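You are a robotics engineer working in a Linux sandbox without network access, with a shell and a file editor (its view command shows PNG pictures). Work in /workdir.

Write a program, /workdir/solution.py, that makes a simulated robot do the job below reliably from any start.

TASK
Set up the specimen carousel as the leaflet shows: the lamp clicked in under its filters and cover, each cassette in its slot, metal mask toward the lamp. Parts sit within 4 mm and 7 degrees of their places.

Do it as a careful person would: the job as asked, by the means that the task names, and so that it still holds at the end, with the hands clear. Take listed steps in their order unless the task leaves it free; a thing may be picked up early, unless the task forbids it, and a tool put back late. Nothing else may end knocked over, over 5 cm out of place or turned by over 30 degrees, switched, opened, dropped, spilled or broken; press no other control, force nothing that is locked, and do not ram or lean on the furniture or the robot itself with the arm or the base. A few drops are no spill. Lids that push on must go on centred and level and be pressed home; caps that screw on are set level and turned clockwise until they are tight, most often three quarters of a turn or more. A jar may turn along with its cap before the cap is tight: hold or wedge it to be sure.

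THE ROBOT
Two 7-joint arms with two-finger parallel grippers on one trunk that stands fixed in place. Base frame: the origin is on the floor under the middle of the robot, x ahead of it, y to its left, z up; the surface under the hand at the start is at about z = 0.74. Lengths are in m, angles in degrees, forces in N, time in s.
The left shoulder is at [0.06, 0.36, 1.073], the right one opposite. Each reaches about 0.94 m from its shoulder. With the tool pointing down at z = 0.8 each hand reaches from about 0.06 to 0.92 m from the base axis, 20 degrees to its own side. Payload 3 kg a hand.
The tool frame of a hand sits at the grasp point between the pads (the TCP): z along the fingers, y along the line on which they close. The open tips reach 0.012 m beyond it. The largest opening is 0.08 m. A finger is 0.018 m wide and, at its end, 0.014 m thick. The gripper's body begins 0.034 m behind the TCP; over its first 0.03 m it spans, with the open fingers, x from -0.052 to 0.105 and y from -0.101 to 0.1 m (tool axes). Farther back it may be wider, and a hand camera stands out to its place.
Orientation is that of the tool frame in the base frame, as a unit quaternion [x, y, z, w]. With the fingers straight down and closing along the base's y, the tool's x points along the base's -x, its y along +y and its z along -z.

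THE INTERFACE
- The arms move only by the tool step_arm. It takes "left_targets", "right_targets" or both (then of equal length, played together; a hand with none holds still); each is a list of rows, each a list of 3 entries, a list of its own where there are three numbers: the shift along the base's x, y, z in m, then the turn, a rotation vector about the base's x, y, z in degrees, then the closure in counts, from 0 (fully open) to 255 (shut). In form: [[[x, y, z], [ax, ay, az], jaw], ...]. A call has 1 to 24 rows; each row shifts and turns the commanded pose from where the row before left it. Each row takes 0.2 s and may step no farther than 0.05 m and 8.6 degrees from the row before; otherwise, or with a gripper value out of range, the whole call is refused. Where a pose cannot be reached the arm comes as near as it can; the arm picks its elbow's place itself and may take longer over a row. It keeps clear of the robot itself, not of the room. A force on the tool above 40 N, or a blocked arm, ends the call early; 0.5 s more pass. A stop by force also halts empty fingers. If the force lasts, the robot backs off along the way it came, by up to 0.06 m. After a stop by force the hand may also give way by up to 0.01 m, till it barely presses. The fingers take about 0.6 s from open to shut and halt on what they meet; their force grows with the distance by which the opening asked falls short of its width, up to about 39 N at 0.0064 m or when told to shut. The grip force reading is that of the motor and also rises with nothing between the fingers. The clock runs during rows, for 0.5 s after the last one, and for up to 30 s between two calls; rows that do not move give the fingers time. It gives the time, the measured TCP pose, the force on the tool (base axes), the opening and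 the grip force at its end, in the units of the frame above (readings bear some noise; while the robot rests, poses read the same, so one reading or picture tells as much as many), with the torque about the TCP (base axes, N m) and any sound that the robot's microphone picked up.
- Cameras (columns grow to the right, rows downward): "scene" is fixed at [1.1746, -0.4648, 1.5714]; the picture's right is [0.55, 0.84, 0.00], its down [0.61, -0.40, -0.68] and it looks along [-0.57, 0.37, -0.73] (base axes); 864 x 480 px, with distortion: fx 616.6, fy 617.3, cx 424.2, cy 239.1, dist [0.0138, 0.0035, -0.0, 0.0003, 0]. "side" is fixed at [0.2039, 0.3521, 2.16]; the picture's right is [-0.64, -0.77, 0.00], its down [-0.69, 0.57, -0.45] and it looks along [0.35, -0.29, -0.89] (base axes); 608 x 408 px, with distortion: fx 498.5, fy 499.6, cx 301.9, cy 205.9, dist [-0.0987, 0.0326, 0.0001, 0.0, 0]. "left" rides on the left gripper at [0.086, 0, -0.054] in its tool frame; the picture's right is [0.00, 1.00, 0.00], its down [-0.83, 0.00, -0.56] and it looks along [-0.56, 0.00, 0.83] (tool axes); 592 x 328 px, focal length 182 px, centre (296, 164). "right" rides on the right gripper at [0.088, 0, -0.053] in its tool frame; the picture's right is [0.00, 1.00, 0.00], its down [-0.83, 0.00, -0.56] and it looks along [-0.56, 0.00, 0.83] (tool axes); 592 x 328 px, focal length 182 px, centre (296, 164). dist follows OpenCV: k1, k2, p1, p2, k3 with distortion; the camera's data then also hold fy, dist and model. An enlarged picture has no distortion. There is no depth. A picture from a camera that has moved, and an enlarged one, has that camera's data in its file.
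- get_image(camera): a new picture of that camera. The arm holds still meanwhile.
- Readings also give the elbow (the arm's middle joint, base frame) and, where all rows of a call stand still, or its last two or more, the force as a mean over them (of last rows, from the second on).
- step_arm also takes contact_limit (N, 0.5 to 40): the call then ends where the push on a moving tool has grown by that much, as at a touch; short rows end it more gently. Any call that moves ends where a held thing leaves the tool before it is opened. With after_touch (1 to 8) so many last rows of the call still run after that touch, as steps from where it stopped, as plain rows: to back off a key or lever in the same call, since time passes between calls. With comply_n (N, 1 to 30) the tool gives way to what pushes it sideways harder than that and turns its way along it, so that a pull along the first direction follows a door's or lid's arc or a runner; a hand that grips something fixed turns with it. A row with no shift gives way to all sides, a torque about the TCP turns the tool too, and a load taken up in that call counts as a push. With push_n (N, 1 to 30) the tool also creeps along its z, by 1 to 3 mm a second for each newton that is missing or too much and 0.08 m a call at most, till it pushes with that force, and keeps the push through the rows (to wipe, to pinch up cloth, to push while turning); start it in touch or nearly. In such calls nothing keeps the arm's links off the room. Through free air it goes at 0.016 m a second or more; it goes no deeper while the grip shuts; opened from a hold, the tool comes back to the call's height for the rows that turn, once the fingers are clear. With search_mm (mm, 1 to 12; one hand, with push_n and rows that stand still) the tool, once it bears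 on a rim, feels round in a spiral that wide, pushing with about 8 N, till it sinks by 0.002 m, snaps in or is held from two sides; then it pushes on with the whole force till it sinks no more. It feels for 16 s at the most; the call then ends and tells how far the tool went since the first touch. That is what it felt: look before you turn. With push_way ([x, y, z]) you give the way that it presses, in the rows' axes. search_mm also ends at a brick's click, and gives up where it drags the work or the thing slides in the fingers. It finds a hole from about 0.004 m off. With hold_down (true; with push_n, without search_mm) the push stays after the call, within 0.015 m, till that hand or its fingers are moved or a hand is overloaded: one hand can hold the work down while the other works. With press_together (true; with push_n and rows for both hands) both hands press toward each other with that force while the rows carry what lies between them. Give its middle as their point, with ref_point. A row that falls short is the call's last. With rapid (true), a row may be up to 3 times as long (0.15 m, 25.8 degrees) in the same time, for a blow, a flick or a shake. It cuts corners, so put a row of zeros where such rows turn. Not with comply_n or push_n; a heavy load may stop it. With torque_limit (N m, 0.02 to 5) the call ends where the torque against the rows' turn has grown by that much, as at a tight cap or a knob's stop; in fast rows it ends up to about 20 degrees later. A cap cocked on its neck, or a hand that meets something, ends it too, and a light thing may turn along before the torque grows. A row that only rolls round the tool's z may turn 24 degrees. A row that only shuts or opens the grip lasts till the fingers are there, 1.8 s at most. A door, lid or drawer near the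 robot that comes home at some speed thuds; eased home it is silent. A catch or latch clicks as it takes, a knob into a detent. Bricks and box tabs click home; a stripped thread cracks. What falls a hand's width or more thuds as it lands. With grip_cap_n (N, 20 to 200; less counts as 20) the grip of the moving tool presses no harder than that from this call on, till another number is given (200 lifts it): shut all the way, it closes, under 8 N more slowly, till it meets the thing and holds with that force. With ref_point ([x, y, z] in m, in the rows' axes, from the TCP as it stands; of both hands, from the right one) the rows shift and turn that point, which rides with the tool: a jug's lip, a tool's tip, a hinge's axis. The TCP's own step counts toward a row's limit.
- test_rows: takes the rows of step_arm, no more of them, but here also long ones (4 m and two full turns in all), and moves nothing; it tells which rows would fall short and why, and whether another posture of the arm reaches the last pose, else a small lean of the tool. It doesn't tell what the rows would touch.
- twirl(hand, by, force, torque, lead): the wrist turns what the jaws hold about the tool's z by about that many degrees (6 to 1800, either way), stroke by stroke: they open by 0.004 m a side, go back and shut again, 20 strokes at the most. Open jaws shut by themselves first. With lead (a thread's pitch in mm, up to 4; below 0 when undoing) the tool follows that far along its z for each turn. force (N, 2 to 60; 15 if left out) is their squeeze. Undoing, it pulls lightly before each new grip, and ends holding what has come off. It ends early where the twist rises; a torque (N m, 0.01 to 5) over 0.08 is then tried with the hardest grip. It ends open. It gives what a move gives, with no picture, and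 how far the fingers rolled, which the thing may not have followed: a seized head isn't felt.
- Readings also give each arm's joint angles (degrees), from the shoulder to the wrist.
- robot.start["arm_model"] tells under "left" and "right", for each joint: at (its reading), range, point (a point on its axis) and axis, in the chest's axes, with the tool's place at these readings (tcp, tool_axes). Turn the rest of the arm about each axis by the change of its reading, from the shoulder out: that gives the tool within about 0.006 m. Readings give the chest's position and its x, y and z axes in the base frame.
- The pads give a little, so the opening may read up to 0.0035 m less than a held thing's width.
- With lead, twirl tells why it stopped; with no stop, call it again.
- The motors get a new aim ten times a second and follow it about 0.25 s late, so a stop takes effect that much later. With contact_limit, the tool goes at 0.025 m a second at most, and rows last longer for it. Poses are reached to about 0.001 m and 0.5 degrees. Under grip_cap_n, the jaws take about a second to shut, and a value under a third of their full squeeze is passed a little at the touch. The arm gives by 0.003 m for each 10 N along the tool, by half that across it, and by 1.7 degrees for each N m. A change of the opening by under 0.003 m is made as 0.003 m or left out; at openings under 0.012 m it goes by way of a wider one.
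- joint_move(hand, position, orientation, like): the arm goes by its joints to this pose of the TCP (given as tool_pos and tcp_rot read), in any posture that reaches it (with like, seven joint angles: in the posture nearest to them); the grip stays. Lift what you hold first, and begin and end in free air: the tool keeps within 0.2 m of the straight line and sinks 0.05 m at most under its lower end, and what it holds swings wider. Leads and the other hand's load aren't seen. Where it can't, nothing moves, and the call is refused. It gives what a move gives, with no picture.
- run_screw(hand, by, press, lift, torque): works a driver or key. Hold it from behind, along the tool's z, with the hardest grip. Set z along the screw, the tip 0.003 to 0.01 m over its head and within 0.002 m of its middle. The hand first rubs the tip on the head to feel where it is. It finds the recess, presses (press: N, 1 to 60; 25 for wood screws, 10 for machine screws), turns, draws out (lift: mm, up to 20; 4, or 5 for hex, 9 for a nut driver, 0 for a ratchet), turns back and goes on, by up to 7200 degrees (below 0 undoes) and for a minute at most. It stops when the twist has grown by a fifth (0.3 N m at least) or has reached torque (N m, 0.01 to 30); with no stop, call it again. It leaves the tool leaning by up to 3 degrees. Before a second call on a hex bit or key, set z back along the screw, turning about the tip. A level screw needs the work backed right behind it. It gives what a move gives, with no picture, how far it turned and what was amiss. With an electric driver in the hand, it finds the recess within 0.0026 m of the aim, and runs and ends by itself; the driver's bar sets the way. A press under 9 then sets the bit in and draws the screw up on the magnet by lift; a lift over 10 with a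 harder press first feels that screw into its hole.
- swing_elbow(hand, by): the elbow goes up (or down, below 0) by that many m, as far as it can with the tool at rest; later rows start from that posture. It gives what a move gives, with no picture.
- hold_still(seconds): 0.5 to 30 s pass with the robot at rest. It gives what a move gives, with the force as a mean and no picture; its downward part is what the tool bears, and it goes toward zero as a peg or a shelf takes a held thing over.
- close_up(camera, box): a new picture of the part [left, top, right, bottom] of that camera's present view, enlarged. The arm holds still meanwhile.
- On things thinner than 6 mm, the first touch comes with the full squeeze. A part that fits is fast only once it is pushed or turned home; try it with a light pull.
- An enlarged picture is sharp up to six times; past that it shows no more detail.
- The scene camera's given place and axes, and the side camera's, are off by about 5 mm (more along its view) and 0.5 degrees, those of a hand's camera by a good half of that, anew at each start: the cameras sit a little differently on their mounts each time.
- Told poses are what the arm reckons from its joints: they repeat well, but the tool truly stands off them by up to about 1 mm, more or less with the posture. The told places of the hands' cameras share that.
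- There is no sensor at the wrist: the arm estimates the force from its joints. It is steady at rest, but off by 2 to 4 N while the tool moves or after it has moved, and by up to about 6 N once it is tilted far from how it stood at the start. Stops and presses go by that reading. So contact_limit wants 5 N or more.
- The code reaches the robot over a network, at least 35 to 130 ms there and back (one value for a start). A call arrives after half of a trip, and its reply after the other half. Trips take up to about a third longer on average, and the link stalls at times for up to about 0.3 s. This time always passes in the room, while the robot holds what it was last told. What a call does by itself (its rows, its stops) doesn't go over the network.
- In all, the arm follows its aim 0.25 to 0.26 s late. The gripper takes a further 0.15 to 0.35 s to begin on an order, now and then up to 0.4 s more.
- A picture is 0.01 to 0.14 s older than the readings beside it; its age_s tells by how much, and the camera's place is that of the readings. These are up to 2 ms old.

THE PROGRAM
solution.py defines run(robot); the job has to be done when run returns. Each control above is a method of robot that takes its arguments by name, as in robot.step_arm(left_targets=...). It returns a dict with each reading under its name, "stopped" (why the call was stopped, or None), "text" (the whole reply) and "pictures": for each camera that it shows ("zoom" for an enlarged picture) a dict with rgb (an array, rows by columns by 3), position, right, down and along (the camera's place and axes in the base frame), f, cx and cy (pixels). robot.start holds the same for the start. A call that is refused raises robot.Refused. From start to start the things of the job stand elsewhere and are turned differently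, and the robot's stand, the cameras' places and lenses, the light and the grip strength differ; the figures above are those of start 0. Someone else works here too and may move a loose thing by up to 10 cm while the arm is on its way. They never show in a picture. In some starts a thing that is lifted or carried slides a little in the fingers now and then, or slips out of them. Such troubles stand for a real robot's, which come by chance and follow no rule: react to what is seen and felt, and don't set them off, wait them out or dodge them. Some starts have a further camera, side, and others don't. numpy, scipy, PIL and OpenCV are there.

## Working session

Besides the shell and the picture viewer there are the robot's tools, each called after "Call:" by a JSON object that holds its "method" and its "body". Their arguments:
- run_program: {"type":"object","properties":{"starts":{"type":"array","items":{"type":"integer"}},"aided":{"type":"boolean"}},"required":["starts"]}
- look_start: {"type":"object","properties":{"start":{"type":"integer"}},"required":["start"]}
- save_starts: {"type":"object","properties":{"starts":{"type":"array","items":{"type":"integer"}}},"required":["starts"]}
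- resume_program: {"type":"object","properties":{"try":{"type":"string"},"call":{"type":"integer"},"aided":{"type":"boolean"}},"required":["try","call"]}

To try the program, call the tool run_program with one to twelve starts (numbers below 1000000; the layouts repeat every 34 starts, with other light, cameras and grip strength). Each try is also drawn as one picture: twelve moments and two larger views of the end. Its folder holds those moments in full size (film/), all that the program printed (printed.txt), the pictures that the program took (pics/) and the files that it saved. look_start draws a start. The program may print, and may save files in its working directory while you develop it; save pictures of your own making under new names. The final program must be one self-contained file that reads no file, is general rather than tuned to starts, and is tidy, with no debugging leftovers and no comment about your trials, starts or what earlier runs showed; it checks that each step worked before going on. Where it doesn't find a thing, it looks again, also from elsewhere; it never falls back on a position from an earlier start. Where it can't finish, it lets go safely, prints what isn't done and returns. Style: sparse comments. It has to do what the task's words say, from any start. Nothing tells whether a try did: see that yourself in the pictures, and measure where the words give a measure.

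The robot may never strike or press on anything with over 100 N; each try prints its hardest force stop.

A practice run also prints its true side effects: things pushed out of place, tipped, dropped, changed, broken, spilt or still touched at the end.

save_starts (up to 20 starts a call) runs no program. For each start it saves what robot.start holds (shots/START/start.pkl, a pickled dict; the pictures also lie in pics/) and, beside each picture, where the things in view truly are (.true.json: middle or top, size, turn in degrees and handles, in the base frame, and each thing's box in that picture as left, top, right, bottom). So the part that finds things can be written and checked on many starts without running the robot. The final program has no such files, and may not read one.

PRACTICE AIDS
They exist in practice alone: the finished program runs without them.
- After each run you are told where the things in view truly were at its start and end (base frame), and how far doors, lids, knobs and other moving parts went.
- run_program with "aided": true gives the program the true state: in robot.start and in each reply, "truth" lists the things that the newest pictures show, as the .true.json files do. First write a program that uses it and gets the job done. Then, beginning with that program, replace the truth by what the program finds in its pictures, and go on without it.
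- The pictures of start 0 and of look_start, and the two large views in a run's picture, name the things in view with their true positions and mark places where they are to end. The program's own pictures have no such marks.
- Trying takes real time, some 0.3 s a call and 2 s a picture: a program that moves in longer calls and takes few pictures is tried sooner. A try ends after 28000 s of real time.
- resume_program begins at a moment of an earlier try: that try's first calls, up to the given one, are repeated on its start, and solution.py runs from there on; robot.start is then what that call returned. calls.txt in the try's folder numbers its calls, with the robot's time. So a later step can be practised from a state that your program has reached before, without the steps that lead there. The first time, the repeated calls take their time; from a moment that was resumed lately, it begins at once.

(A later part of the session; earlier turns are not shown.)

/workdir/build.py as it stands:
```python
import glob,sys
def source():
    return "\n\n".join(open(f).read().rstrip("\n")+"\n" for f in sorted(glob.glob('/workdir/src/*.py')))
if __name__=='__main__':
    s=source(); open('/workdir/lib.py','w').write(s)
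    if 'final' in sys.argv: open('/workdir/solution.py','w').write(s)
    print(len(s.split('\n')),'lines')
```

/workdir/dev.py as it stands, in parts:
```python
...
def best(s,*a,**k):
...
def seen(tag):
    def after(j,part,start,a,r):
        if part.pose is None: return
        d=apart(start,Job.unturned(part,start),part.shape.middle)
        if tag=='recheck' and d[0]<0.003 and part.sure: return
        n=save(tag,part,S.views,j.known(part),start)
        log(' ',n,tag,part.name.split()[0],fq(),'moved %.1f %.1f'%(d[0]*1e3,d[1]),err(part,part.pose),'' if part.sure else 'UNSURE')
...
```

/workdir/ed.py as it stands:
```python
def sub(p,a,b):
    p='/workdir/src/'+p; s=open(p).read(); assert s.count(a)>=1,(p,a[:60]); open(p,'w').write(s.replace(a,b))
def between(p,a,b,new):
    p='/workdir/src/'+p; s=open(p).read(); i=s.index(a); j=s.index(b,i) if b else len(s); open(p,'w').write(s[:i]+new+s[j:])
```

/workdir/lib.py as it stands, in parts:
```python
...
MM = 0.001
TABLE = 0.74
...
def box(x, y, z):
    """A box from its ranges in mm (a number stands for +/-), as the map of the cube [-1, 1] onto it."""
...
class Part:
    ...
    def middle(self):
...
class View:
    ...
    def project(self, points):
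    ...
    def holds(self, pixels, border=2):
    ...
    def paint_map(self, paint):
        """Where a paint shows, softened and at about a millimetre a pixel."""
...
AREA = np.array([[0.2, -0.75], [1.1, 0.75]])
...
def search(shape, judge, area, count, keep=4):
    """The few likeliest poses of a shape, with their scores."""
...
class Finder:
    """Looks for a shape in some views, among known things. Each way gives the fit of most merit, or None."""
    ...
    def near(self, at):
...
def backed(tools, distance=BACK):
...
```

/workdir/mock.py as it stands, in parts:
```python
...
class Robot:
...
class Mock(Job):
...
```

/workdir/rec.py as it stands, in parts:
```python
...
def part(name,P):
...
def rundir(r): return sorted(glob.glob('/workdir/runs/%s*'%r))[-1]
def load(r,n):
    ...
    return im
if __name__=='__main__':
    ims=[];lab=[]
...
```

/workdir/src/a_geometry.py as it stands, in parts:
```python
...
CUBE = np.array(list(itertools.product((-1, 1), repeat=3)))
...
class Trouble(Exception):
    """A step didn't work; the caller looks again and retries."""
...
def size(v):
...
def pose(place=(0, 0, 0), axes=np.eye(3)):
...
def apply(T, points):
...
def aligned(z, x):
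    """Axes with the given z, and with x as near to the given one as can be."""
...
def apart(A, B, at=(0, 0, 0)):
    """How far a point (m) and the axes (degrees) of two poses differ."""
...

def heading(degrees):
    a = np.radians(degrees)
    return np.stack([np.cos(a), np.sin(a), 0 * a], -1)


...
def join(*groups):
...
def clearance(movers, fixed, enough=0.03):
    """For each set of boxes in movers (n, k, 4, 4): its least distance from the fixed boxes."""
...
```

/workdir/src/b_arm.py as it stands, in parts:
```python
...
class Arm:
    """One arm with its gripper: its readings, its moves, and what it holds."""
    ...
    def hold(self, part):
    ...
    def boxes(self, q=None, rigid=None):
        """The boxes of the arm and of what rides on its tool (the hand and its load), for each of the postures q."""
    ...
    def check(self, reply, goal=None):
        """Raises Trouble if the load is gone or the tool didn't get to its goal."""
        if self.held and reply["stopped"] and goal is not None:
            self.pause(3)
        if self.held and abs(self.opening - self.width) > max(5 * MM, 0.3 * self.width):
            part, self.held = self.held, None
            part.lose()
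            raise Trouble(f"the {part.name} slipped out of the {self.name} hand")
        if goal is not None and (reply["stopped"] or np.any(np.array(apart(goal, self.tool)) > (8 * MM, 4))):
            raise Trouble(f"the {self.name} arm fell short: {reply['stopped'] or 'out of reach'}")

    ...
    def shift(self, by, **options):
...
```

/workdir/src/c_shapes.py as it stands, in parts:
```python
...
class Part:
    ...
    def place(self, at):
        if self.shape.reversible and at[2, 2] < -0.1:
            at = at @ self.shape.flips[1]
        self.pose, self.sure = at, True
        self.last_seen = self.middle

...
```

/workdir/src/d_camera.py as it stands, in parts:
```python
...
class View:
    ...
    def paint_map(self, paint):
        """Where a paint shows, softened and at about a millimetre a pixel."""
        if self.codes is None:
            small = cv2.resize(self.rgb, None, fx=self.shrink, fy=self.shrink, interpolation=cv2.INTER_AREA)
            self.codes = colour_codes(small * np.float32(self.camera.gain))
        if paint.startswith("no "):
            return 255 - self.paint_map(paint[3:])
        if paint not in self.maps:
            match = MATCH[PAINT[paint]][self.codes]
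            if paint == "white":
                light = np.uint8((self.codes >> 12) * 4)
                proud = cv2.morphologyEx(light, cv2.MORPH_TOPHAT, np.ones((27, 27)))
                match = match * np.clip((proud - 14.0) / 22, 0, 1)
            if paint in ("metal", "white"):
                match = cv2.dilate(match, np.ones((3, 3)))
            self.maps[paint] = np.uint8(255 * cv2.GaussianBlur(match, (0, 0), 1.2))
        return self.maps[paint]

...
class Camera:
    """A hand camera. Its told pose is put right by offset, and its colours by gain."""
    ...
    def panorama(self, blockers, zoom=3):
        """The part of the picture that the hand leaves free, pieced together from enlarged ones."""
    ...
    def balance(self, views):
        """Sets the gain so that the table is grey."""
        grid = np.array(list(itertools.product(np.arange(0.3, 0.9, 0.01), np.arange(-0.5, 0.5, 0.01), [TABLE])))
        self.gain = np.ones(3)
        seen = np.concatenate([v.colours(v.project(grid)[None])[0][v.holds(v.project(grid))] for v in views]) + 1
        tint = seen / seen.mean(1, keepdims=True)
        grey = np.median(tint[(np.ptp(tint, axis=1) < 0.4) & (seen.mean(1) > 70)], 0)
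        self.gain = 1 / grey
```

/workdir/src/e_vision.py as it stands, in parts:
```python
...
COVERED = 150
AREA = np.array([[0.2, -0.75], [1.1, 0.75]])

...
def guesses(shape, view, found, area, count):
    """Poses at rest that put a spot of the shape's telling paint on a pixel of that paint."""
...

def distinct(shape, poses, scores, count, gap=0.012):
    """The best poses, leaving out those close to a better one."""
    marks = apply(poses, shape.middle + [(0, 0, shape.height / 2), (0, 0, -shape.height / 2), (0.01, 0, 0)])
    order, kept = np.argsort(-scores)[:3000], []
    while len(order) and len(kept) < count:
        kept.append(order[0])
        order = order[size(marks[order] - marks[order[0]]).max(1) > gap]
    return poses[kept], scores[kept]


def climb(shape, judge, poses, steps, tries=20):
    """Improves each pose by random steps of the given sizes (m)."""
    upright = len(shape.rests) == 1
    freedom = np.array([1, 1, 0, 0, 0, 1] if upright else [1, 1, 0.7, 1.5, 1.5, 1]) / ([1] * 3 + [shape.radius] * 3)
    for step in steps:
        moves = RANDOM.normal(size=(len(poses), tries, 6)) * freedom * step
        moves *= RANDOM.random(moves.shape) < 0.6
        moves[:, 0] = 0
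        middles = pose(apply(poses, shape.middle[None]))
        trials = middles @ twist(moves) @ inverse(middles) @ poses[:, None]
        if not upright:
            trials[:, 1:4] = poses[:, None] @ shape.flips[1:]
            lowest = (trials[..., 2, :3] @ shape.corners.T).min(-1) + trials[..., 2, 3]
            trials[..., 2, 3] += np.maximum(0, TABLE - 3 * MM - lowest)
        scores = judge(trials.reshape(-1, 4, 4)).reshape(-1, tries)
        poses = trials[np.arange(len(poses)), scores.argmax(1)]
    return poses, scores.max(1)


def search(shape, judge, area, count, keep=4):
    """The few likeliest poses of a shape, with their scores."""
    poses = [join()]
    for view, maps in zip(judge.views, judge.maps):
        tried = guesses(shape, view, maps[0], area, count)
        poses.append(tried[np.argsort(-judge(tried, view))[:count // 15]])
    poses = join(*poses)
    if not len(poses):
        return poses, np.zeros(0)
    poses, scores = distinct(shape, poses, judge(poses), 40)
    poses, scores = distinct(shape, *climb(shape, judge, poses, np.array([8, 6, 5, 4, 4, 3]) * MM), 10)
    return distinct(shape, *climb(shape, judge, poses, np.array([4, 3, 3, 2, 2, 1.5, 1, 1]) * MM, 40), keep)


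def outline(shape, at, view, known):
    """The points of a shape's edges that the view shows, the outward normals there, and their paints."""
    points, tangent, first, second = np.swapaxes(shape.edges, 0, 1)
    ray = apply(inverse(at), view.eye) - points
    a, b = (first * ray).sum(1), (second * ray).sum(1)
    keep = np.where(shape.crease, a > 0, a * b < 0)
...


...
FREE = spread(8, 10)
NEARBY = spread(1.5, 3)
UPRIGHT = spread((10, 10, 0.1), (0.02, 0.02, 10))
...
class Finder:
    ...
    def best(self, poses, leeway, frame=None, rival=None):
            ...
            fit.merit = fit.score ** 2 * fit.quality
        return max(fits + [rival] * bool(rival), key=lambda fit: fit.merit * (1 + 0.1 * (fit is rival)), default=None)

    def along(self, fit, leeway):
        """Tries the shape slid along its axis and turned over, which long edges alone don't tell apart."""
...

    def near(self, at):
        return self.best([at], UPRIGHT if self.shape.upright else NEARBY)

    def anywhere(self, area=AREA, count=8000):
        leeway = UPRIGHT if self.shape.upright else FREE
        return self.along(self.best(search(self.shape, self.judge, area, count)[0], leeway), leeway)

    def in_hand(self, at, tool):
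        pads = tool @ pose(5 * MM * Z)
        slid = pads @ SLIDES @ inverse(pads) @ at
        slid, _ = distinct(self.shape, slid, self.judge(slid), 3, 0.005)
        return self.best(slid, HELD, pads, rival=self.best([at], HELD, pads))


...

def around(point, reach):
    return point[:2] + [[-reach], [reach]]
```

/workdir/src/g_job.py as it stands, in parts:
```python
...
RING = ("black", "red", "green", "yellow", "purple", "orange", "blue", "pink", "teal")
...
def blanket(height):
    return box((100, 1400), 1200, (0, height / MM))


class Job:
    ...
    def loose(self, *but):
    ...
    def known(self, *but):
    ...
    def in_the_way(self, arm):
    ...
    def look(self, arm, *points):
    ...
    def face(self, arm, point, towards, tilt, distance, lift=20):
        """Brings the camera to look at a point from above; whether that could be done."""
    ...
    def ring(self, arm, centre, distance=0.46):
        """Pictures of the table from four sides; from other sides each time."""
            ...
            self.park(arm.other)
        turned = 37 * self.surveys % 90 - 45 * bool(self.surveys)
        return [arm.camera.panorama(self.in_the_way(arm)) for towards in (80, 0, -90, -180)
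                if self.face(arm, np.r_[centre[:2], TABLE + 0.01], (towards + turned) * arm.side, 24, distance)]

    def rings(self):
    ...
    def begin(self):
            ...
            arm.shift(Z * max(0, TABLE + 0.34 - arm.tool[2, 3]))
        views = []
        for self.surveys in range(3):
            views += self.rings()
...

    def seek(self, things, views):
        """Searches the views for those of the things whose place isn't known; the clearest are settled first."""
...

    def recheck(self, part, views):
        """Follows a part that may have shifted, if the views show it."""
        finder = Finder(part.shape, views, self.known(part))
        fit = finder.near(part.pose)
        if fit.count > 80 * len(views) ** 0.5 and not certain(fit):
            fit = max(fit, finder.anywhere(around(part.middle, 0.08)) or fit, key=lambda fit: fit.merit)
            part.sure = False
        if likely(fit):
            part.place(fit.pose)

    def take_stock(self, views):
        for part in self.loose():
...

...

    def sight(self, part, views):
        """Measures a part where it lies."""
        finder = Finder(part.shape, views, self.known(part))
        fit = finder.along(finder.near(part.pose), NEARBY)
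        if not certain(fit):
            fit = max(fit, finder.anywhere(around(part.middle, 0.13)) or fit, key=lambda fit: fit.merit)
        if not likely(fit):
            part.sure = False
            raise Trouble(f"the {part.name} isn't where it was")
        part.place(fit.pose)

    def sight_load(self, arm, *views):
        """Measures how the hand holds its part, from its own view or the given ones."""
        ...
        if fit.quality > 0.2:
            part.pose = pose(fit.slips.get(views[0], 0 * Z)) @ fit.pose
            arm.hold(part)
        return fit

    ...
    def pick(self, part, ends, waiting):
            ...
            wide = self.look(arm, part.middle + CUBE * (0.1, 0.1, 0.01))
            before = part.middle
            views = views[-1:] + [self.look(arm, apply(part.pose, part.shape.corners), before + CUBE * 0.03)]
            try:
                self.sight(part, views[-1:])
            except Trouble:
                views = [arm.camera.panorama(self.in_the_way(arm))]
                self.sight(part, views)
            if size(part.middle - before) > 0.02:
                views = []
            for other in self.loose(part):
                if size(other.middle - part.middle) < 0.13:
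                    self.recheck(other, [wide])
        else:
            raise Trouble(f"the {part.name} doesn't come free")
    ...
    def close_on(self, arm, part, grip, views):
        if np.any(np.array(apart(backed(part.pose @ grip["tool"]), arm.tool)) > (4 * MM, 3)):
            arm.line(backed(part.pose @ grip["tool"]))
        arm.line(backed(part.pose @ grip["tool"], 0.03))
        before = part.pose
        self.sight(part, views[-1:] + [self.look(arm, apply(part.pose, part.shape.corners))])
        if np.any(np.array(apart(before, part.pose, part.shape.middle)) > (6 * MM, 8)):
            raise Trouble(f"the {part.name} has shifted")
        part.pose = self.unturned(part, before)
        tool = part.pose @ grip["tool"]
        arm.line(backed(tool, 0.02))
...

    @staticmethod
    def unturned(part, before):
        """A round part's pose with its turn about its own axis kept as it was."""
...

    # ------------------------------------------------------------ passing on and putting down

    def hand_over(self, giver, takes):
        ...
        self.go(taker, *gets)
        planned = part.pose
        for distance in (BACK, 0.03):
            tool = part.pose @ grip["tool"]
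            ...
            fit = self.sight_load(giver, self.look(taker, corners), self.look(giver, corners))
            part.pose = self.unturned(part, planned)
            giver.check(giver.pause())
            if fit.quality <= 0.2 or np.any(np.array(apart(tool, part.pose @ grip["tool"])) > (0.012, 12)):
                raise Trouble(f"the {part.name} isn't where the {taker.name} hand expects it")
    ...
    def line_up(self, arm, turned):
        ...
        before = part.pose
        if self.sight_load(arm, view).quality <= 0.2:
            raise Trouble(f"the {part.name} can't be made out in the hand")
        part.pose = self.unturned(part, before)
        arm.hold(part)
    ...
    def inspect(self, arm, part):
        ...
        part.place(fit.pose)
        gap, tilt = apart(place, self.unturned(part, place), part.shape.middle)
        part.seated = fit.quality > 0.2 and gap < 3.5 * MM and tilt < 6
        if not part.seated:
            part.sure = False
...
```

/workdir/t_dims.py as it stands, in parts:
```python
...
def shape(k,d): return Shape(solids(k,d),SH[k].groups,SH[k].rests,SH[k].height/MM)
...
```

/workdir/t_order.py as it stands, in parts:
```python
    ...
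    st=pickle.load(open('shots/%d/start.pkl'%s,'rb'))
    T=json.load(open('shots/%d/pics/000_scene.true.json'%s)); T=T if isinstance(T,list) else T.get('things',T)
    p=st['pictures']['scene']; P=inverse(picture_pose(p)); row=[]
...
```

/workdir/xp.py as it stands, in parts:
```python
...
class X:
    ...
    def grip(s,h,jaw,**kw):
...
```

Call:
{"method": "run_program", "body": {"starts": [12], "aided": true}}

```text
start 12: the program crashed; ended at 6 s after 4 calls; force stops 0; side effects: none; picture: runs/010_start12/film.png
truly, at the start (base frame, m): specimen carousel middle [0.674, 0.105, 0.769], turned -89.0 degrees; panel cassette middle [0.56, -0.067, 0.756], turned 165.0 degrees; swatch cassette middle [0.58, -0.251, 0.759], turned -172.0 degrees; swatch cassette middle [0.776, -0.027, 0.752], turned -91.0 degrees; swatch cassette middle [0.856, -0.088, 0.751], turned 87.0 degrees; swatch cassette middle [0.789, -0.197, 0.759], turned -86.0 degrees; swatch cassette middle [0.652, -0.234, 0.753], turned -171.0 degrees; swatch cassette middle [0.733, -0.119, 0.751], turned -13.0 degrees; swatch cassette middle [0.54, -0.181, 0.752], turned -4.0 degrees; swatch cassette middle [0.461, -0.323, 0.746], turned -100.0 degrees; narrow filter middle [0.767, 0.452, 0.792], turned 5.0 degrees; wide filter middle [0.651, 0.412, 0.801], turned 37.0 degrees; lamp cover middle [0.705, 0.335, 0.759], turned -89.0 degrees; xenon lamp middle [0.713, 0.456, 0.791], turned -88.0 degrees; parts tray middle [0.685, 0.4, 0.749], turned -88.0 degrees; parts tray middle [0.685, -0.16, 0.75], turned -90.0 degrees
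truly, at the end (base frame, m): specimen carousel middle [0.674, 0.105, 0.769], turned -89.0 degrees; panel cassette middle [0.56, -0.067, 0.756], turned 165.0 degrees; swatch cassette middle [0.58, -0.251, 0.759], turned -172.0 degrees; swatch cassette middle [0.776, -0.027, 0.752], turned -91.0 degrees; swatch cassette middle [0.856, -0.088, 0.751], turned 87.0 degrees; swatch cassette middle [0.789, -0.197, 0.759], turned -86.0 degrees; swatch cassette middle [0.652, -0.234, 0.753], turned -171.0 degrees; swatch cassette middle [0.733, -0.119, 0.751], turned -13.0 degrees; swatch cassette middle [0.54, -0.181, 0.752], turned -4.0 degrees; swatch cassette middle [0.461, -0.323, 0.746], turned -100.0 degrees; narrow filter middle [0.767, 0.452, 0.792], turned 5.0 degrees; wide filter middle [0.651, 0.412, 0.801], turned 37.0 degrees; lamp cover middle [0.705, 0.335, 0.759], turned -89.0 degrees; xenon lamp middle [0.713, 0.456, 0.791], turned -88.0 degrees; parts tray middle [0.685, 0.4, 0.749], turned -88.0 degrees; parts tray middle [0.685, -0.16, 0.75], turned -90.0 degrees
Traceback (most recent call last):
  File "solution.py", line 3, in run
    def run(robot): dev.run(robot,range(6))
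                    ~~~~~~~^^^^^^^^^^^^^^^^
  File "/workdir/dev.py", line 86, in run
    try: j.work()
         ~~~~~~^^
  File "/workdir/lib.py", line 1760, in work
    self.begin()
    ~~~~~~~~~~^^
  File "/workdir/lib.py", line 1358, in begin
    arm.camera.balance([view for view in views if view.camera is arm.camera])
    ~~~~~~~~~~~~~~~~~~^^^^^^^^^^^^^^^^^^^^^^^^^^^^^^^^^^^^^^^^^^^^^^^^^^^^^^^
  File "/workdir/lib.py", line 791, in balance
    seen = np.concatenate([v.colours(v.project(grid)[None])[0][v.holds(v.project(grid))] for v in views]) + 1
           ~~~~~~~~~~~~~~^^^^^^^^^^^^^^^^^^^^^^^^^^^^^^^^^^^^^^^^^^^^^^^^^^^^^^^^^^^^^^^^^^^^^^^^^^^^^^^^
ValueError: need at least one array to concatenate
```

```bash
cd /workdir && python3 - <<'E'
from ed import *
sub('g_job.py','return box((100, 1400), 1200, (0, height / MM))','return box((300, 1400), 1200, (0, height / MM))')
sub('d_camera.py','''        """Sets the gain so that the table is grey."""
''','''        """Sets the gain so that the table is grey."""
        if not views:
            return
''')
E
python3 build.py; cat > t_ring.py <<'E'
from mock import *
Camera.panorama=lambda c,b:c.name[0]
for n in map(int,sys.argv[1:]):
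    R=Robot(n); j=R.job=Mock(R); j.n=n; j.log=[]
    for a in j.arms: a.shift(Z*max(0,TABLE+0.34-a.tool[2,3]))
    v=j.rings(); t=R.t; j.begin(); R.t=0; j.surveys=0
    c=[int(j.face(a,j.carousel.middle,tw*a.side,ti,0.25)) for a in j.arms[::-1] for tw,ti in ((-150,30),(-45,40),(60,30))]; t2=R.t
    o=[]
    for j.surveys in (1,2,3): o.append(''.join(j.rings()))
    print(n,''.join(v),round(t),c,round(t2),o,len(j.ring(j.arms[0],(0.85,0.2),0.38)),len(j.ring(j.arms[1],(0.4,0),0.38)))
E
python3 t_ring.py 12 1 2 5 20
```

```text
1787 lines
12 llllrrrr 33 [1, 1, 1, 1, 1, 1] 27 ['llllrrrr', 'llllrrrr', 'llllrrrr'] 2 4
1 llllrrrr 33 [1, 1, 1, 1, 1, 1] 24 ['llllrrrr', 'llllrrrr', 'llllrrrr'] 2 4
2 llllrrrr 33 [1, 1, 1, 1, 1, 1] 25 ['llllrrrr', 'llllrrrr', 'llllrrrr'] 2 4
5 llllrrrr 33 [1, 1, 1, 1, 1, 1] 24 ['llllrrrr', 'llllrrrr', 'llllrrrr'] 2 4
20 llllrrrr 33 [1, 1, 1, 1, 1, 1] 24 ['llllrrrr', 'llllrrrr', 'llllrrrr'] 2 4
```

Call:
{"method": "run_program", "body": {"starts": [12], "aided": true}}

```text
start 12: the program ran to its end; ended at 949 s after 1381 calls; force stops 0; side effects: none; picture: runs/011_start12/film.png
truly, at the start (base frame, m): specimen carousel middle [0.674, 0.105, 0.769], turned -89.0 degrees; panel cassette middle [0.56, -0.067, 0.756], turned 165.0 degrees; swatch cassette middle [0.58, -0.251, 0.759], turned -172.0 degrees; swatch cassette middle [0.776, -0.027, 0.752], turned -91.0 degrees; swatch cassette middle [0.856, -0.088, 0.751], turned 87.0 degrees; swatch cassette middle [0.789, -0.197, 0.759], turned -86.0 degrees; swatch cassette middle [0.652, -0.234, 0.753], turned -171.0 degrees; swatch cassette middle [0.733, -0.119, 0.751], turned -13.0 degrees; swatch cassette middle [0.54, -0.181, 0.752], turned -4.0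 degrees; swatch cassette middle [0.461, -0.323, 0.746], turned -100.0 degrees; narrow filter middle [0.767, 0.452, 0.792], turned 5.0 degrees; wide filter middle [0.651, 0.412, 0.801], turned 37.0 degrees; lamp cover middle [0.705, 0.335, 0.759], turned -89.0 degrees; xenon lamp middle [0.713, 0.456, 0.791], turned -88.0 degrees; parts tray middle [0.685, 0.4, 0.749], turned -88.0 degrees; parts tray middle [0.685, -0.16, 0.75], turned -90.0 degrees
truly, at the end (base frame, m): specimen carousel middle [0.674, 0.105, 0.769], turned -89.0 degrees; panel cassette middle [0.56, -0.067, 0.756], turned 165.0 degrees; swatch cassette middle [0.639, 0.038, 0.83], turned 151.0 degrees; swatch cassette middle [0.691, 0.03, 0.83], turned -169.0 degrees; swatch cassette middle [0.856, -0.088, 0.751], turned 87.0 degrees; swatch cassette middle [0.789, -0.197, 0.759], turned -86.0 degrees; swatch cassette middle [0.653, -0.234, 0.753], turned -171.0 degrees; swatch cassette middle [0.733, -0.119, 0.751], turned -13.0 degrees; swatch cassette middle [0.54, -0.181, 0.752], turned -4.0 degrees; swatch cassette middle [0.461, -0.323, 0.746], turned -100.0 degrees; narrow filter middle [0.767, 0.452, 0.792], turned 5.0 degrees; wide filter middle [0.651, 0.412, 0.801], turned 37.0 degrees; lamp cover middle [0.705, 0.335, 0.759], turned -89.0 degrees; xenon lamp middle [0.675, 0.105, 0.83], turned -104.0 degrees
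119 the lamp wasn't found
214 the narrow filter isn't where it was
232 the narrow filter isn't where it was
250 the narrow filter isn't where it was
277 the narrow filter isn't where it was
302 the narrow filter isn't where it was
321 the narrow filter isn't where it was
346 the narrow filter isn't where it was
365 the narrow filter isn't where it was
390 the narrow filter isn't where it was
410 the narrow filter isn't where it was
437 the narrow filter isn't where it was
456 the narrow filter isn't where it was
652 the wide filter has shifted
693 the wide filter has shifted
716 the narrow filter isn't where it was
737 the narrow filter isn't where it was
764 the narrow filter isn't where it was
785 the narrow filter isn't where it was
852 the narrow filter isn't where it was
871 the narrow filter isn't where it was
888 the narrow filter isn't where it was
905 the narrow filter isn't where it was
928 the narrow filter isn't where it was
945 the narrow filter isn't where it was
949 Not done: narrow filter, wide filter, cover, black cassette, orange cassette, purple cassette, yellow cassette
sim 949 real 779 cpu 199
```

```bash
cd /workdir && head -42 runs/011_start12/log.txt | cut -c1-190; echo ...; grep -n -A48 "MOVE.*green" runs/011_start12/log.txt | head -64 | cut -c1-190
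```

```text
  70.1 stock lamp ? cloth 413
  70.1 cams [(array([ 3.3,  1.4, -7.4, -0. , -0.2,  0.1]), array([100.7,  99. , 100.2])), (array([-1.5, -1.1, -2.3, -0.3,  0.2, -0.2]), array([ 98.3, 100.2, 101.5]))]
  70.1 MOVE #86 lamp []
 118.9 stock lamp ? cloth 413
 118.9 !! the lamp wasn't found
 118.9 MOVE #151 lamp []
 168.7 stock  cloth 413
 183.5   4 sight lamp s0.66 q0.58 n102 moved 2.1 0.5 err [-1.4  0.4  1.6] tilt 0.1/0 
 183.5   5 recheck narrow s0.58 q0.33 n183 moved 3.9 2.1 err [ 1.5 -1.8 -0.4] tilt 1.4/0 
 183.5   close_on #228 left lamp cost 0.0 w 16 open 27 tip [ 0.  0. 78.] z [  0.   0. -10.]
 185.5   6 sight lamp s0.77 q0.63 n205 moved 0.4 1.1 err [-1.3  0.4  2.1] tilt 1.1/0 
 189.2     grasp left 14.6/15.5 True
 192.1   7 sight_load lamp s0.57 q0.41 n88 moved 1.1 0.5 err [-1.2  0.5  2.2] tilt 1.0/0 
 194.7   8 sight_load lamp s0.52 q0.43 n89 moved 1.9 0.1 err [-0.3  0.4  1.3] tilt 0.2/1 
 194.7     line_up [ -0.6  -0.3 -43.1] 0.3 deg carousel s0.78 q0.47 n406 0.0002
 198.0   9 sight_load lamp s0.50 q0.49 n88 moved 0.8 0.6 err [-0.5  0.2 -0. ] tilt 0.8/1 
 198.0     line_up [ -0.4   0.8 -20.8] 0.8 deg carousel s0.80 q0.45 n382 0.0002
 198.9   10 sight_load lamp s0.52 q0.49 n88 moved 0.4 0.1 err [-0.4 -0.6  0.6] tilt 0.3/1 
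 198.9     line_up [  0.4   0.2 -18.3] 0.3 deg carousel s0.81 q0.45 n385 0.0003
 202.7    #245 step_arm stopped in row 10 (left hand): the force on the tool changed by as much as was asked; the  ['heard: snap'] [array([ 1. , -0.1, -1.2])]
 202.7     pressed, to go [ 0.3 -0.7 -0.2]
 206.3   11 inspect lamp s0.23 q0.53 n85 moved 1.5 0.5 err [-0.2 -0.4  0.3] tilt 0.1/0 
 206.3 MOVE #249 narrow filter []
 210.8   12 sight narrow s0.63 q0.39 n134 moved 38.8 36.8 err [ 24.  -32.8  -6.9] tilt 37.9/0 
 213.6   13 sight narrow s0.56 q0.18 n178 moved 0.0 0.0 err [ 24.  -32.8  -6.9] tilt 37.9/0 UNSURE
 213.6   14 sight narrow s0.55 q0.16 n184 moved 0.0 0.0 err [ 24.  -32.8  -6.9] tilt 37.9/0 UNSURE
 213.6 !! the narrow filter isn't where it was
 213.6 MOVE #263 narrow filter []
 226.3   15 recheck narrow s0.56 q0.42 n552 moved 41.8 37.9 err [-0.5 -0.1  1.9] tilt 0.3/0 
 226.3 stock  cloth 413
 231.7   17 sight narrow s0.38 q0.50 n178 moved 0.0 0.0 err [-0.5 -0.1  1.9] tilt 0.3/0 UNSURE
 231.7   18 sight narrow s0.32 q0.15 n114 moved 0.0 0.0 err [-0.5 -0.1  1.9] tilt 0.3/0 UNSURE
 231.7 !! the narrow filter isn't where it was
 231.7 MOVE #297 narrow filter []
 245.8 stock  cloth 413
 250.4   20 sight narrow s0.44 q0.50 n178 moved 0.0 0.0 err [-0.7 -0.2  1.7] tilt 0.1/0 UNSURE
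 250.4   21 sight narrow s0.41 q0.51 n178 moved 0.0 0.0 err [-0.7 -0.2  1.7] tilt 0.1/0 UNSURE
 250.4 !! the narrow filter isn't where it was
 250.4 MOVE #331 narrow filter []
 263.3   22 recheck narrow s0.54 q0.42 n555 moved 0.0 0.0 err [-0.7 -0.2  1.7] tilt 0.1/0 UNSURE
 263.3   23 recheck teal s0.50 q0.33 n174 moved 0.0 0.0 err [-0.7 -0.9 -1.2] tilt 89.8/89 yaw 0.4 UNSURE
 263.3 stock teal ? cloth 413
...
114: 455.8 MOVE #670 green cassette []
115- 466.9   79 sight green s0.77 q0.66 n194 moved 1.2 0.7 err [ 0.2 -1.1  0.2] tilt 90.3/90 yaw -0.3 
116- 466.9   80 recheck yellow s0.48 q0.58 n144 moved 0.0 0.0 err [ 1.5 -1.5 -1.4] tilt 96.5/95 yaw -2.8 UNSURE
117- 466.9   81 recheck blue s0.65 q0.34 n171 moved 10.2 5.6 err [-5.2 -7.1 -7.3] tilt 86.7/89 yaw 2.2 
118- 466.9   close_on #676 right green cassette cost 2.4 w 38 open 50 tip [ 1.4 -0.3 31.6] z [ 9.4 -2.  -2.6]
119- 469.2   82 sight green s0.87 q0.68 n386 moved 0.4 0.5 err [ 0.5 -1.1  0.6] tilt 90.4/90 yaw -0.3 
120- 473.4     grasp right 37.0/37.5 True
121- 476.3   83 sight_load green s0.63 q0.48 n152 moved 1.0 1.1 err [ 1.2 -0.8  1.6] tilt 89.6/90 yaw 0.2 
122- 486.2   84 sight_load green s0.59 q0.32 n346 moved 2.1 1.3 err [-0.9  0.3  0.3] tilt 28.5/28 yaw 0.5 
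123- 488.2   85 sight_load green s0.52 q0.35 n335 moved 0.2 1.0 err [-0.9  0.2  0.4] tilt 28.3/28 yaw -0.5 
124- 492.7     grasp left 25.3/25.6 True
125- 495.4   86 sight_load green s0.70 q0.42 n352 moved 0.7 0.4 err [-0.6  0.2  0.1] tilt 28.4/28 yaw -0.2 
126- 495.4   hand_over True
127- 500.9   87 sight_load green s0.43 q0.35 n163 moved 0.3 0.2 err [-0.1  0.4 -0.1] tilt 0.1/0 yaw 0.1 
128- 500.9     line_up [ -0.2  -0.5 -44.8] 0.3 deg carousel s0.64 q0.56 n283 0.0003
129- 503.5   88 sight_load green s0.43 q0.29 n162 moved 0.5 0.2 err [-0.3  0.3  0.7] tilt 0.0/0 yaw 0.1 
130- 503.5     line_up [  0.2   0.6 -23.3] 0.3 deg carousel s0.56 q0.50 n245 0.0005
131- 504.4   89 sight_load green s0.43 q0.30 n160 moved 0.7 0.2 err [-0.8  0.5  0.5] tilt 0.1/0 yaw -0.4 
132- 504.4     line_up [ -0.6   0.1 -21.1] 0.3 deg carousel s0.59 q0.50 n244 0.0005
133- 508.1    #712 step_arm stopped in row 9 (left hand): the force on the tool changed by as much as was asked; the c [] [array([-0.7, -0.9, -0.9])]
134- 508.1     pressed, to go [0.4 0.4 0.1]
135- 511.3   90 inspect green s0.23 q0.31 n169 moved 0.7 0.3 err [-1.4  0.4  0.3] tilt 0.1/0 yaw 0.4 
136- 511.3 MOVE #716 red cassette []
137- 530.9   91 recheck narrow s0.03 q0.00 n8 moved 0.0 0.0 err [-0.9 -0.2  2.2] tilt 0.4/0 UNSURE
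138- 530.9   92 recheck blue s0.82 q0.40 n697 moved 6.2 5.1 err [-0.9 -6.8 -2.8] tilt 89.3/89 yaw 0.0 
139- 530.9 stock narrow ? cloth 413
140- 544.9   94 sight red s0.75 q0.63 n204 moved 1.5 1.7 err [-0.3 -0.5  1.8] tilt 88.6/88 yaw -0.2 
141- 544.9   95 recheck pink s0.69 q0.33 n182 moved 0.0 0.0 err [-0.4 -0.3 -0.4] tilt 91.3/91 yaw 0.2 UNSURE
142- 544.9   close_on #756 left red cassette cost 1.4 w 38 open 49 tip [-1.5  0.  59. ] z [-10.   0.  -0.]
143- 548.9   96 sight red s0.85 q0.64 n408 moved 0.1 0.7 err [-0.3 -0.6  1.8] tilt 88.7/88 yaw -0.2 
144- 553.3     grasp left 37.2/37.5 True
145- 556.2   97 sight_load red s0.61 q0.50 n179 moved 1.7 1.4 err [-0.1 -1.2  0.1] tilt 88.1/88 yaw 0.0 
146- 564.2   98 sight_load red s0.58 q0.38 n370 moved 1.8 0.4 err [-0.2 -0.4  0.5] tilt 44.5/44 yaw 0.6 
147- 566.1   99 sight_load red s0.59 q0.45 n366 moved 0.7 0.2 err [0.1 0.1 0.5] tilt 44.4/44 yaw 0.6 
148- 571.1     grasp right 25.3/25.6 True
149- 573.6   100 sight_load red s0.74 q0.47 n376 moved 0.6 0.3 err [1.1 0.  0.3] tilt 44.3/44 yaw -0.3 
150- 573.6   hand_over True
151- 580.2   101 sight_load red s0.63 q0.43 n173 moved 0.7 0.4 err [ 0.4 -0.5 -0.3] tilt 0.2/0 yaw 0.5 
152- 580.2     line_up [   0.5   -1.5 -120.1] 0.3 deg carousel s0.64 q0.62 n312 -0.0003
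153- 585.8   102 sight_load red s0.61 q0.45 n174 moved 0.4 0.2 err [ 0.2 -0.9 -1. ] tilt 0.3/1 yaw -0.1 
154- 585.8     line_up [  0.2  -0.1 -24.2] 0.5 deg carousel s0.67 q0.60 n242 -0.0001
155- 586.8   103 sight_load red s0.61 q0.45 n170 moved 0.4 0.3 err [-0.3 -0.6 -0.7] tilt 0.5/1 yaw -0.2 
156- 586.8     line_up [  0.1   0.1 -20.5] 0.7 deg carousel s0.66 q0.61 n233 -0.0001
157- 590.2     pressed, to go [ 0.2  0.4 -0.5]
158- 594.2   104 inspect red s0.32 q0.36 n168 moved 0.8 0.2 err [ 0.  -1.  -0.1] tilt 0.1/0 yaw 0.4 
159- 594.2 MOVE #795 narrow filter []
160- 614.1 stock  cloth 413
161- 620.5   106 sight narrow s0.61 q0.31 n103 moved 41.3 37.4 err [-40.9   0.5  -8.4] tilt 37.1/0 
162- 620.5   107 recheck wide s0.40 q0.12 n188 moved 0.0 0.0 err [-0.1  0.2  1.4] tilt 0.1/0 UNSURE
```

```bash
cd /workdir && python3 rec.py 011 17 80 81 87 90 9 11 95 4
```

```text
(no output)
```

View /workdir/v/a.png

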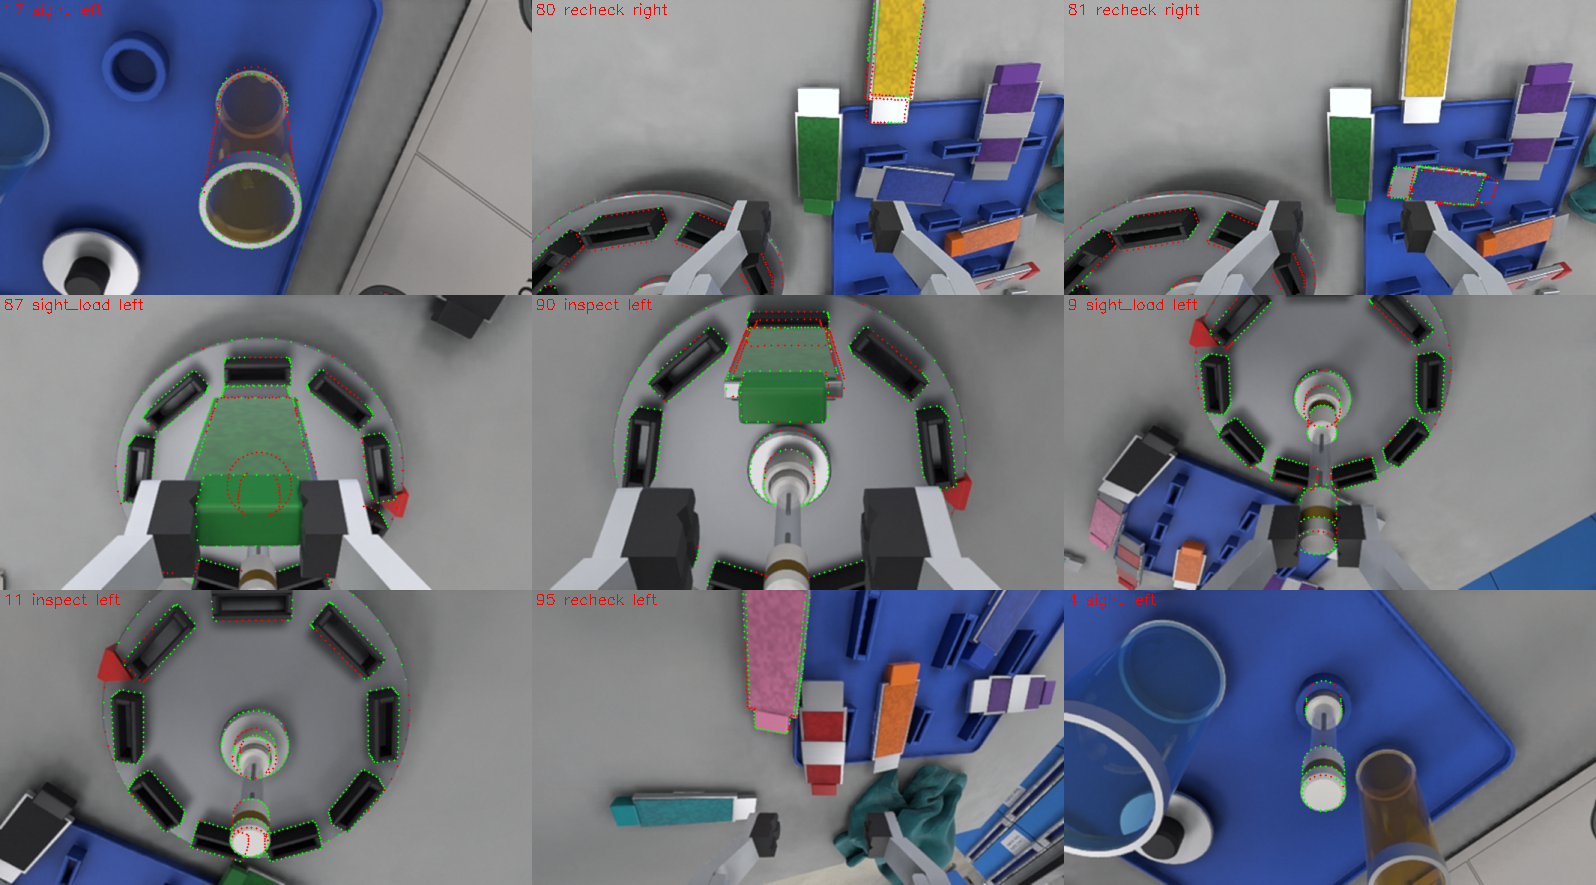

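```bash
cd /workdir && cat > t_a.py <<'E'
from rec import *
d=load('011',1); V=d['V']; K=d['K']; L=part('lamp',pose((0.713,0.456,0.745)))
f=Finder(L.shape,V,K); fit=f.near(L.pose); print(fit.score,fit.quality,fit.pose[:3,3])
for c in (8000,30000):
    P,s=search(L.shape,f.judge,AREA,c); print(apply(P,L.shape.middle[None])[:,0],s)
ims=[]
for v in V:
    u=v.project(L.middle).astype(int)
    if v.holds(u[None])[0]:
        a=cv2.copyMakeBorder(v.rgb[...,::-1],90,90,90,90,0)[u[1]:u[1]+180,u[0]:u[0]+180]
        m=cv2.resize(v.paint_map('white'),v.rgb.shape[1::-1]); m=cv2.copyMakeBorder(m,90,90,90,90,0)[u[1]:u[1]+180,u[0]:u[0]+180]
        ims.append(np.vstack([a,cv2.cvtColor(m,cv2.COLOR_GRAY2BGR)])); print(f.judge(fit.pose[None],v))
cv2.imwrite('v/a.png',np.hstack(ims))
E
python3 t_a.py
```

```text
0.7016113800336192 0.6044469635083016 [0.71 0.46 0.74]
[[1.01 0.24 0.79]
 [1.04 0.26 0.76]
 [1.02 0.26 0.79]
 [1.07 0.27 0.76]] [0.73 0.73 0.73 0.72]
[[1.08 0.28 0.76]
 [1.07 0.29 0.76]
 [1.02 0.26 0.78]
 [1.05 0.27 0.75]] [0.74 0.74 0.73 0.73]
[0.58]
[0.53]
[0.67]
[0.58]
```

View /workdir/v/a.png

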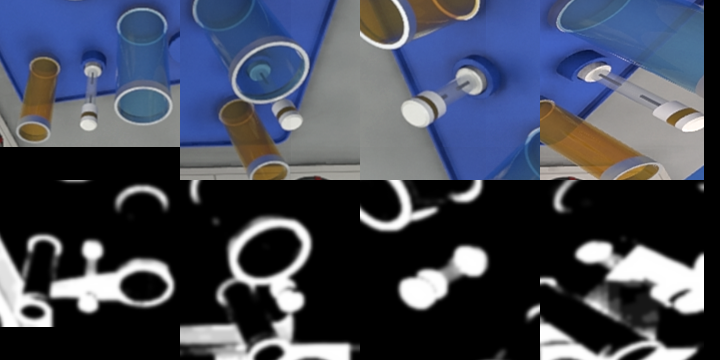

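```bash
cd /workdir && python3 - <<'E'
from ed import *
between('e_vision.py','def distinct(','def climb(','''def distinct(shape, poses, scores, count, gap=0.012, crowd=99):
    """The best poses, leaving out those close to a better one, and with no more than `crowd` in any one place."""
    marks = apply(poses, shape.middle + [(0, 0, shape.height / 2), (0, 0, -shape.height / 2), (0.01, 0, 0)])
    order, kept = np.argsort(-scores)[:6000], []
    company = np.zeros(len(poses))
    while len(order) and len(kept) < count:
        kept.append(order[0])
        away = size(marks[order] - marks[order[0]])
        company[order] += away[:, 2] < 0.05
        order = order[(away[:, :3 - shape.is_round].max(1) > gap) & (company[order] < crowd)]
    return poses[kept], scores[kept]


''')
between('e_vision.py','def search(','def outline(','''def search(shape, judge, area, count, known):
    """The few likeliest poses of a shape among the known boxes."""
    poses = [join()]
    for view, maps in zip(judge.views, judge.maps):
        tried = guesses(shape, view, maps[0], area, count)
        poses.append(tried[np.argsort(-judge(tried, view))[:count // 15]])
    poses = join(*poses)
    if not shape.upright:
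        poses = poses[clearance(pose(apply(poses, shape.middle[None])) @ box(1, 1, 1), known) > -0.012]
    if not len(poses):
        return poses
    poses, _ = distinct(shape, poses, judge(poses), 60, crowd=25)
    poses, _ = distinct(shape, *climb(shape, judge, poses, np.array([8, 6, 5, 4, 4, 3]) * MM), 14, crowd=6)
    poses, scores = distinct(shape, *climb(shape, judge, poses, np.array([4, 3, 3, 2, 2, 1.5, 1, 1]) * MM, 40), 7, crowd=3)
    return poses[scores > 0.75 * scores[0]]


''')
between('e_vision.py','        return max(fits + [rival]','    def along(','''        if rival:
            fits = [rival] + [fit for fit in fits if fit.merit > 1.1 * rival.merit and fit.quality > rival.quality + 0.02]
        return max(fits, key=lambda fit: fit.merit, default=None)

''')
between('e_vision.py','    def near(self','    def in_hand(','''    def near(self, at):
        fit = self.best([at], NEARBY)
        if fit.quality < 0.4 and fit.count:
            starts, _ = climb(self.shape, self.judge, join(at, at, at), np.array([4, 3, 2, 2, 1]) * MM, 30)
            fit = self.best(starts, FREE, rival=fit)
        return fit

    def anywhere(self, area=AREA, count=8000):
        leeway = UPRIGHT if self.shape.upright else FREE
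        return self.along(self.best(search(self.shape, self.judge, area, count, self.boxes), leeway), leeway)

''')
sub('e_vision.py','''def around(point''','''def borne_out(fit):
    """Whether a fit that began where the thing was expected shows it to be there."""
    return fit.quality > 0.28 and fit.score > 0.25


def around(point''')
sub('e_vision.py','AREA = np.array([[0.2, -0.75], [1.1, 0.75]])','AREA = np.array([[0.22, -0.72], [1.02, 0.72]])')
sub('d_camera.py','''                match = match * np.clip((proud - 14.0) / 22, 0, 1)
''','''                usual = np.median(np.r_[light[match > 0.8], 150])
                match = match * np.clip((proud - 14.0) / 22, 0, 1) * np.clip(2.5 * light / usual - 2, 0.55, 1)
''')
between('g_job.py','    def recheck(self','    def take_stock','''    def recheck(self, part, views):
        """Follows a part that may have shifted, if the views show it."""
        fit = Finder(part.shape, views, self.known(part)).near(part.pose)
        if not borne_out(fit):
            part.sure = part.sure and fit.count < 120 * len(views) ** 0.5
        elif len(views) > 1 or differ(part.pose, fit.pose, part.shape.middle, 3 * MM, 4):
            part.place(fit.pose)

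''')
between('g_job.py','    def sight(self','    def sight_load','''    def sight(self, part, views):
        """Measures a part where it lies."""
        finder = Finder(part.shape, views, self.known(part))
        fit = finder.along(finder.near(part.pose), NEARBY)
        if not borne_out(fit):
            part.sure = False
            raise Trouble(f"the {part.name} isn't where it was")
        part.place(fit.pose)

''')
sub('a_geometry.py','''def heading(''','''def differ(A, B, at=(0, 0, 0), gap=0.0, tilt=0.0):
    return bool(np.any(np.array(apart(A, B, at)) > (gap, tilt)))


def heading(''')
sub('a_geometry.py','def differ(A, B, at=(0, 0, 0), gap=0.0, tilt=0.0):','def differ(A, B, gap, tilt, at=(0, 0, 0)):')
sub('g_job.py','differ(part.pose, fit.pose, part.shape.middle, 3 * MM, 4)','differ(part.pose, fit.pose, 3 * MM, 4, part.shape.middle)')
sub('b_arm.py','np.any(np.array(apart(goal, self.tool)) > (8 * MM, 4))','differ(goal, self.tool, 8 * MM, 4)')
sub('g_job.py','np.any(np.array(apart(backed(part.pose @ grip["tool"]), arm.tool)) > (4 * MM, 3))','differ(backed(part.pose @ grip["tool"]), arm.tool, 4 * MM, 3)')
sub('g_job.py','np.any(np.array(apart(before, part.pose, part.shape.middle)) > (6 * MM, 8))','differ(before, part.pose, 6 * MM, 8, part.shape.middle)')
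sub('g_job.py','np.any(np.array(apart(tool, part.pose @ grip["tool"])) > (0.012, 12))','differ(tool, part.pose @ grip["tool"], 0.012, 12)')
# round parts keep their turn about the own axis: done once, in Finder
between('g_job.py','    @staticmethod\n    def unturned','    # ------------------------------------------------------------ passing','')
sub('g_job.py','        part.pose = self.unturned(part, before)\n        tool =','        tool =')
sub('g_job.py','            part.pose = self.unturned(part, planned)\n','')
sub('g_job.py','        planned = part.pose\n','')
sub('g_job.py','''        before = part.pose
        if self.sight_load(arm, view).quality <= 0.2:
            raise Trouble(f"the {part.name} can't be made out in the hand")
        part.pose = self.unturned(part, before)
        arm.hold(part)
''','''        if self.sight_load(arm, view).quality <= 0.2:
            raise Trouble(f"the {part.name} can't be made out in the hand")
''')
sub('g_job.py','''        gap, tilt = apart(place, self.unturned(part, place), part.shape.middle)
        part.seated = fit.quality > 0.2 and gap < 3.5 * MM and tilt < 6
''','''        part.seated = fit.quality > 0.2 and not differ(place, part.pose, 3.5 * MM, 6, part.shape.middle)
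''')
sub('g_job.py','''            part.pose = pose(fit.slips.get(views[0], 0 * Z)) @ fit.pose
''','''            part.place(pose(fit.slips.get(views[0], 0 * Z)) @ fit.pose)
''')
sub('c_shapes.py','''        if self.shape.reversible and at[2, 2] < -0.1:
            at = at @ self.shape.flips[1]
        self.pose''','''        """Takes a new pose; what a part's symmetry leaves open is kept as it was."""
        up = Z if self.pose is None or abs(at[2, 2]) > 0.9 else self.pose[:3, 2]
        if self.shape.reversible and at[:3, 2] @ up < 0:
            at = at @ self.shape.flips[1]
        if self.shape.is_round and self.pose is not None:
            at = pose(at[:3, 3], aligned(at[:3, 2], self.pose[:3, 0] + 1e-6))
        self.pose''')
sub('g_job.py','''            before = part.middle
            views = views[-1:] + [self.look(arm, apply(part.pose, part.shape.corners), before + CUBE * 0.03)]
            try:
                self.sight(part, views[-1:])
            except Trouble:
                views = [arm.camera.panorama(self.in_the_way(arm))]
                self.sight(part, views)
            if size(part.middle - before) > 0.02:
                views = []
            for other in self.loose(part):
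                if size(other.middle - part.middle) < 0.13:
                    self.recheck(other, [wide])
''','''            views = [self.look(arm, apply(part.pose, part.shape.corners), part.middle + CUBE * 0.03)]
            self.sight(part, views)
            neighbours = [other for other in self.loose(part) if other.sure and size(other.middle - part.middle) < 0.11]
            for other in neighbours:
                self.recheck(other, [wide])
            if not all(other.sure or other in doubted for other in neighbours):
                doubted += neighbours
                self.take_stock(self.ring(arm, part.middle, 0.38))
                views = []
''')
sub('g_job.py','''        views = []
        for _ in range(20):''','''        views, doubted = [], []
        for _ in range(20):''')
sub('g_job.py','''        turned = 37 * self.surveys % 90 - 45 * bool(self.surveys)
        return [arm.camera.panorama(self.in_the_way(arm)) for towards in (80, 0, -90, -180)
                if self.face(arm, np.r_[centre[:2], TABLE + 0.01], (towards + turned) * arm.side, 24, distance)]''','''        turned = (37 * self.surveys + 45) % 90 - 45
        centre = np.r_[min(centre[0], 0.68), centre[1], TABLE + 0.01]
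        return [arm.camera.panorama(self.in_the_way(arm)) for towards in (80, 0, -90, -180)
                if self.face(arm, centre, (towards + turned) * arm.side, 24, distance)]''')
E
sed -i 's/Job.unturned(part,start)/part.pose/' dev.py
python3 build.py; cat > t_s.py <<'E'
# replays the survey search on recorded stock views: t_s.py RUN[:n] ...
from rec import *
import time,json
class J(Job):
    def __init__(j):
        A=Arm.__init__; Arm.__init__=lambda s,r,n:setattr(s,'held',None); Job.__init__(j,None); Arm.__init__=A
def truth_err(p,T):
    key={'lamp':'xenon','cover':'cover','narrow filter':'narrow','wide filter':'wide'}.get(p.name,p.name.split()[-1])
    c=[t for t in T if key in t['name']]
    if key=='cassette' and len(c)==9: c=[c[RING.index(p.name.split()[0])]]
    return min([size(p.middle-t['centre']) for t in c],default=0)*1e3
if __name__=='__main__':
  for a in sys.argv[1:]:
    d=load(a.split(':')[0],int((a+':1').split(':')[1])); j=J(); t=time.process_time(); n={}
    st=int(rundir(a.split(':')[0]).split('start')[-1])%34
    T=json.load(open('shots/%d/pics/000_scene.true.json'%st)); T=T if isinstance(T,list) else T.get('things',T)
    if len(d['truth'])>=14: T=d['truth']
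    a0=Finder.anywhere
    def an(s,*x):
        f=a0(s,*x); n.setdefault(id(s.shape),[]).append(f); return f
    Finder.anywhere=an
    j.seek([j.carousel,j.leaflet],d['V']); j.take_stock(d['V']); Finder.anywhere=a0; o=[]
    for p in j.parts+[j.carousel,j.leaflet,j.rack]:
        F=n[id(p.shape)]; e=truth_err(p,T) if p.sure and p in j.parts else 0
        if len(F)>1 or e>3 or F[-1].merit<0.19: o.append('%s%s %s%s'%(p.name.split()[0],'' if p.sure else '??',','.join('%.2f/%.2f'%(f.score,f.quality) if f else '-' for f in F),' ERR%.0f'%e if e>3 else ''))
    print(a,'%.0fs'%(time.process_time()-t),' | '.join(o),flush=True)
E
OMP_NUM_THREADS=1 python3 t_s.py 011; sh tv.sh 2 9 1 0 2>&1 | tail -3 | cut -c1-200
```

```text
1793 lines
011 15s rack 0.65/0.36
    t=time.time(); f=find(sh,S,known,area,8000*(1+3*rnd))
                     ^^^^
NameError: name 'find' is not defined
```

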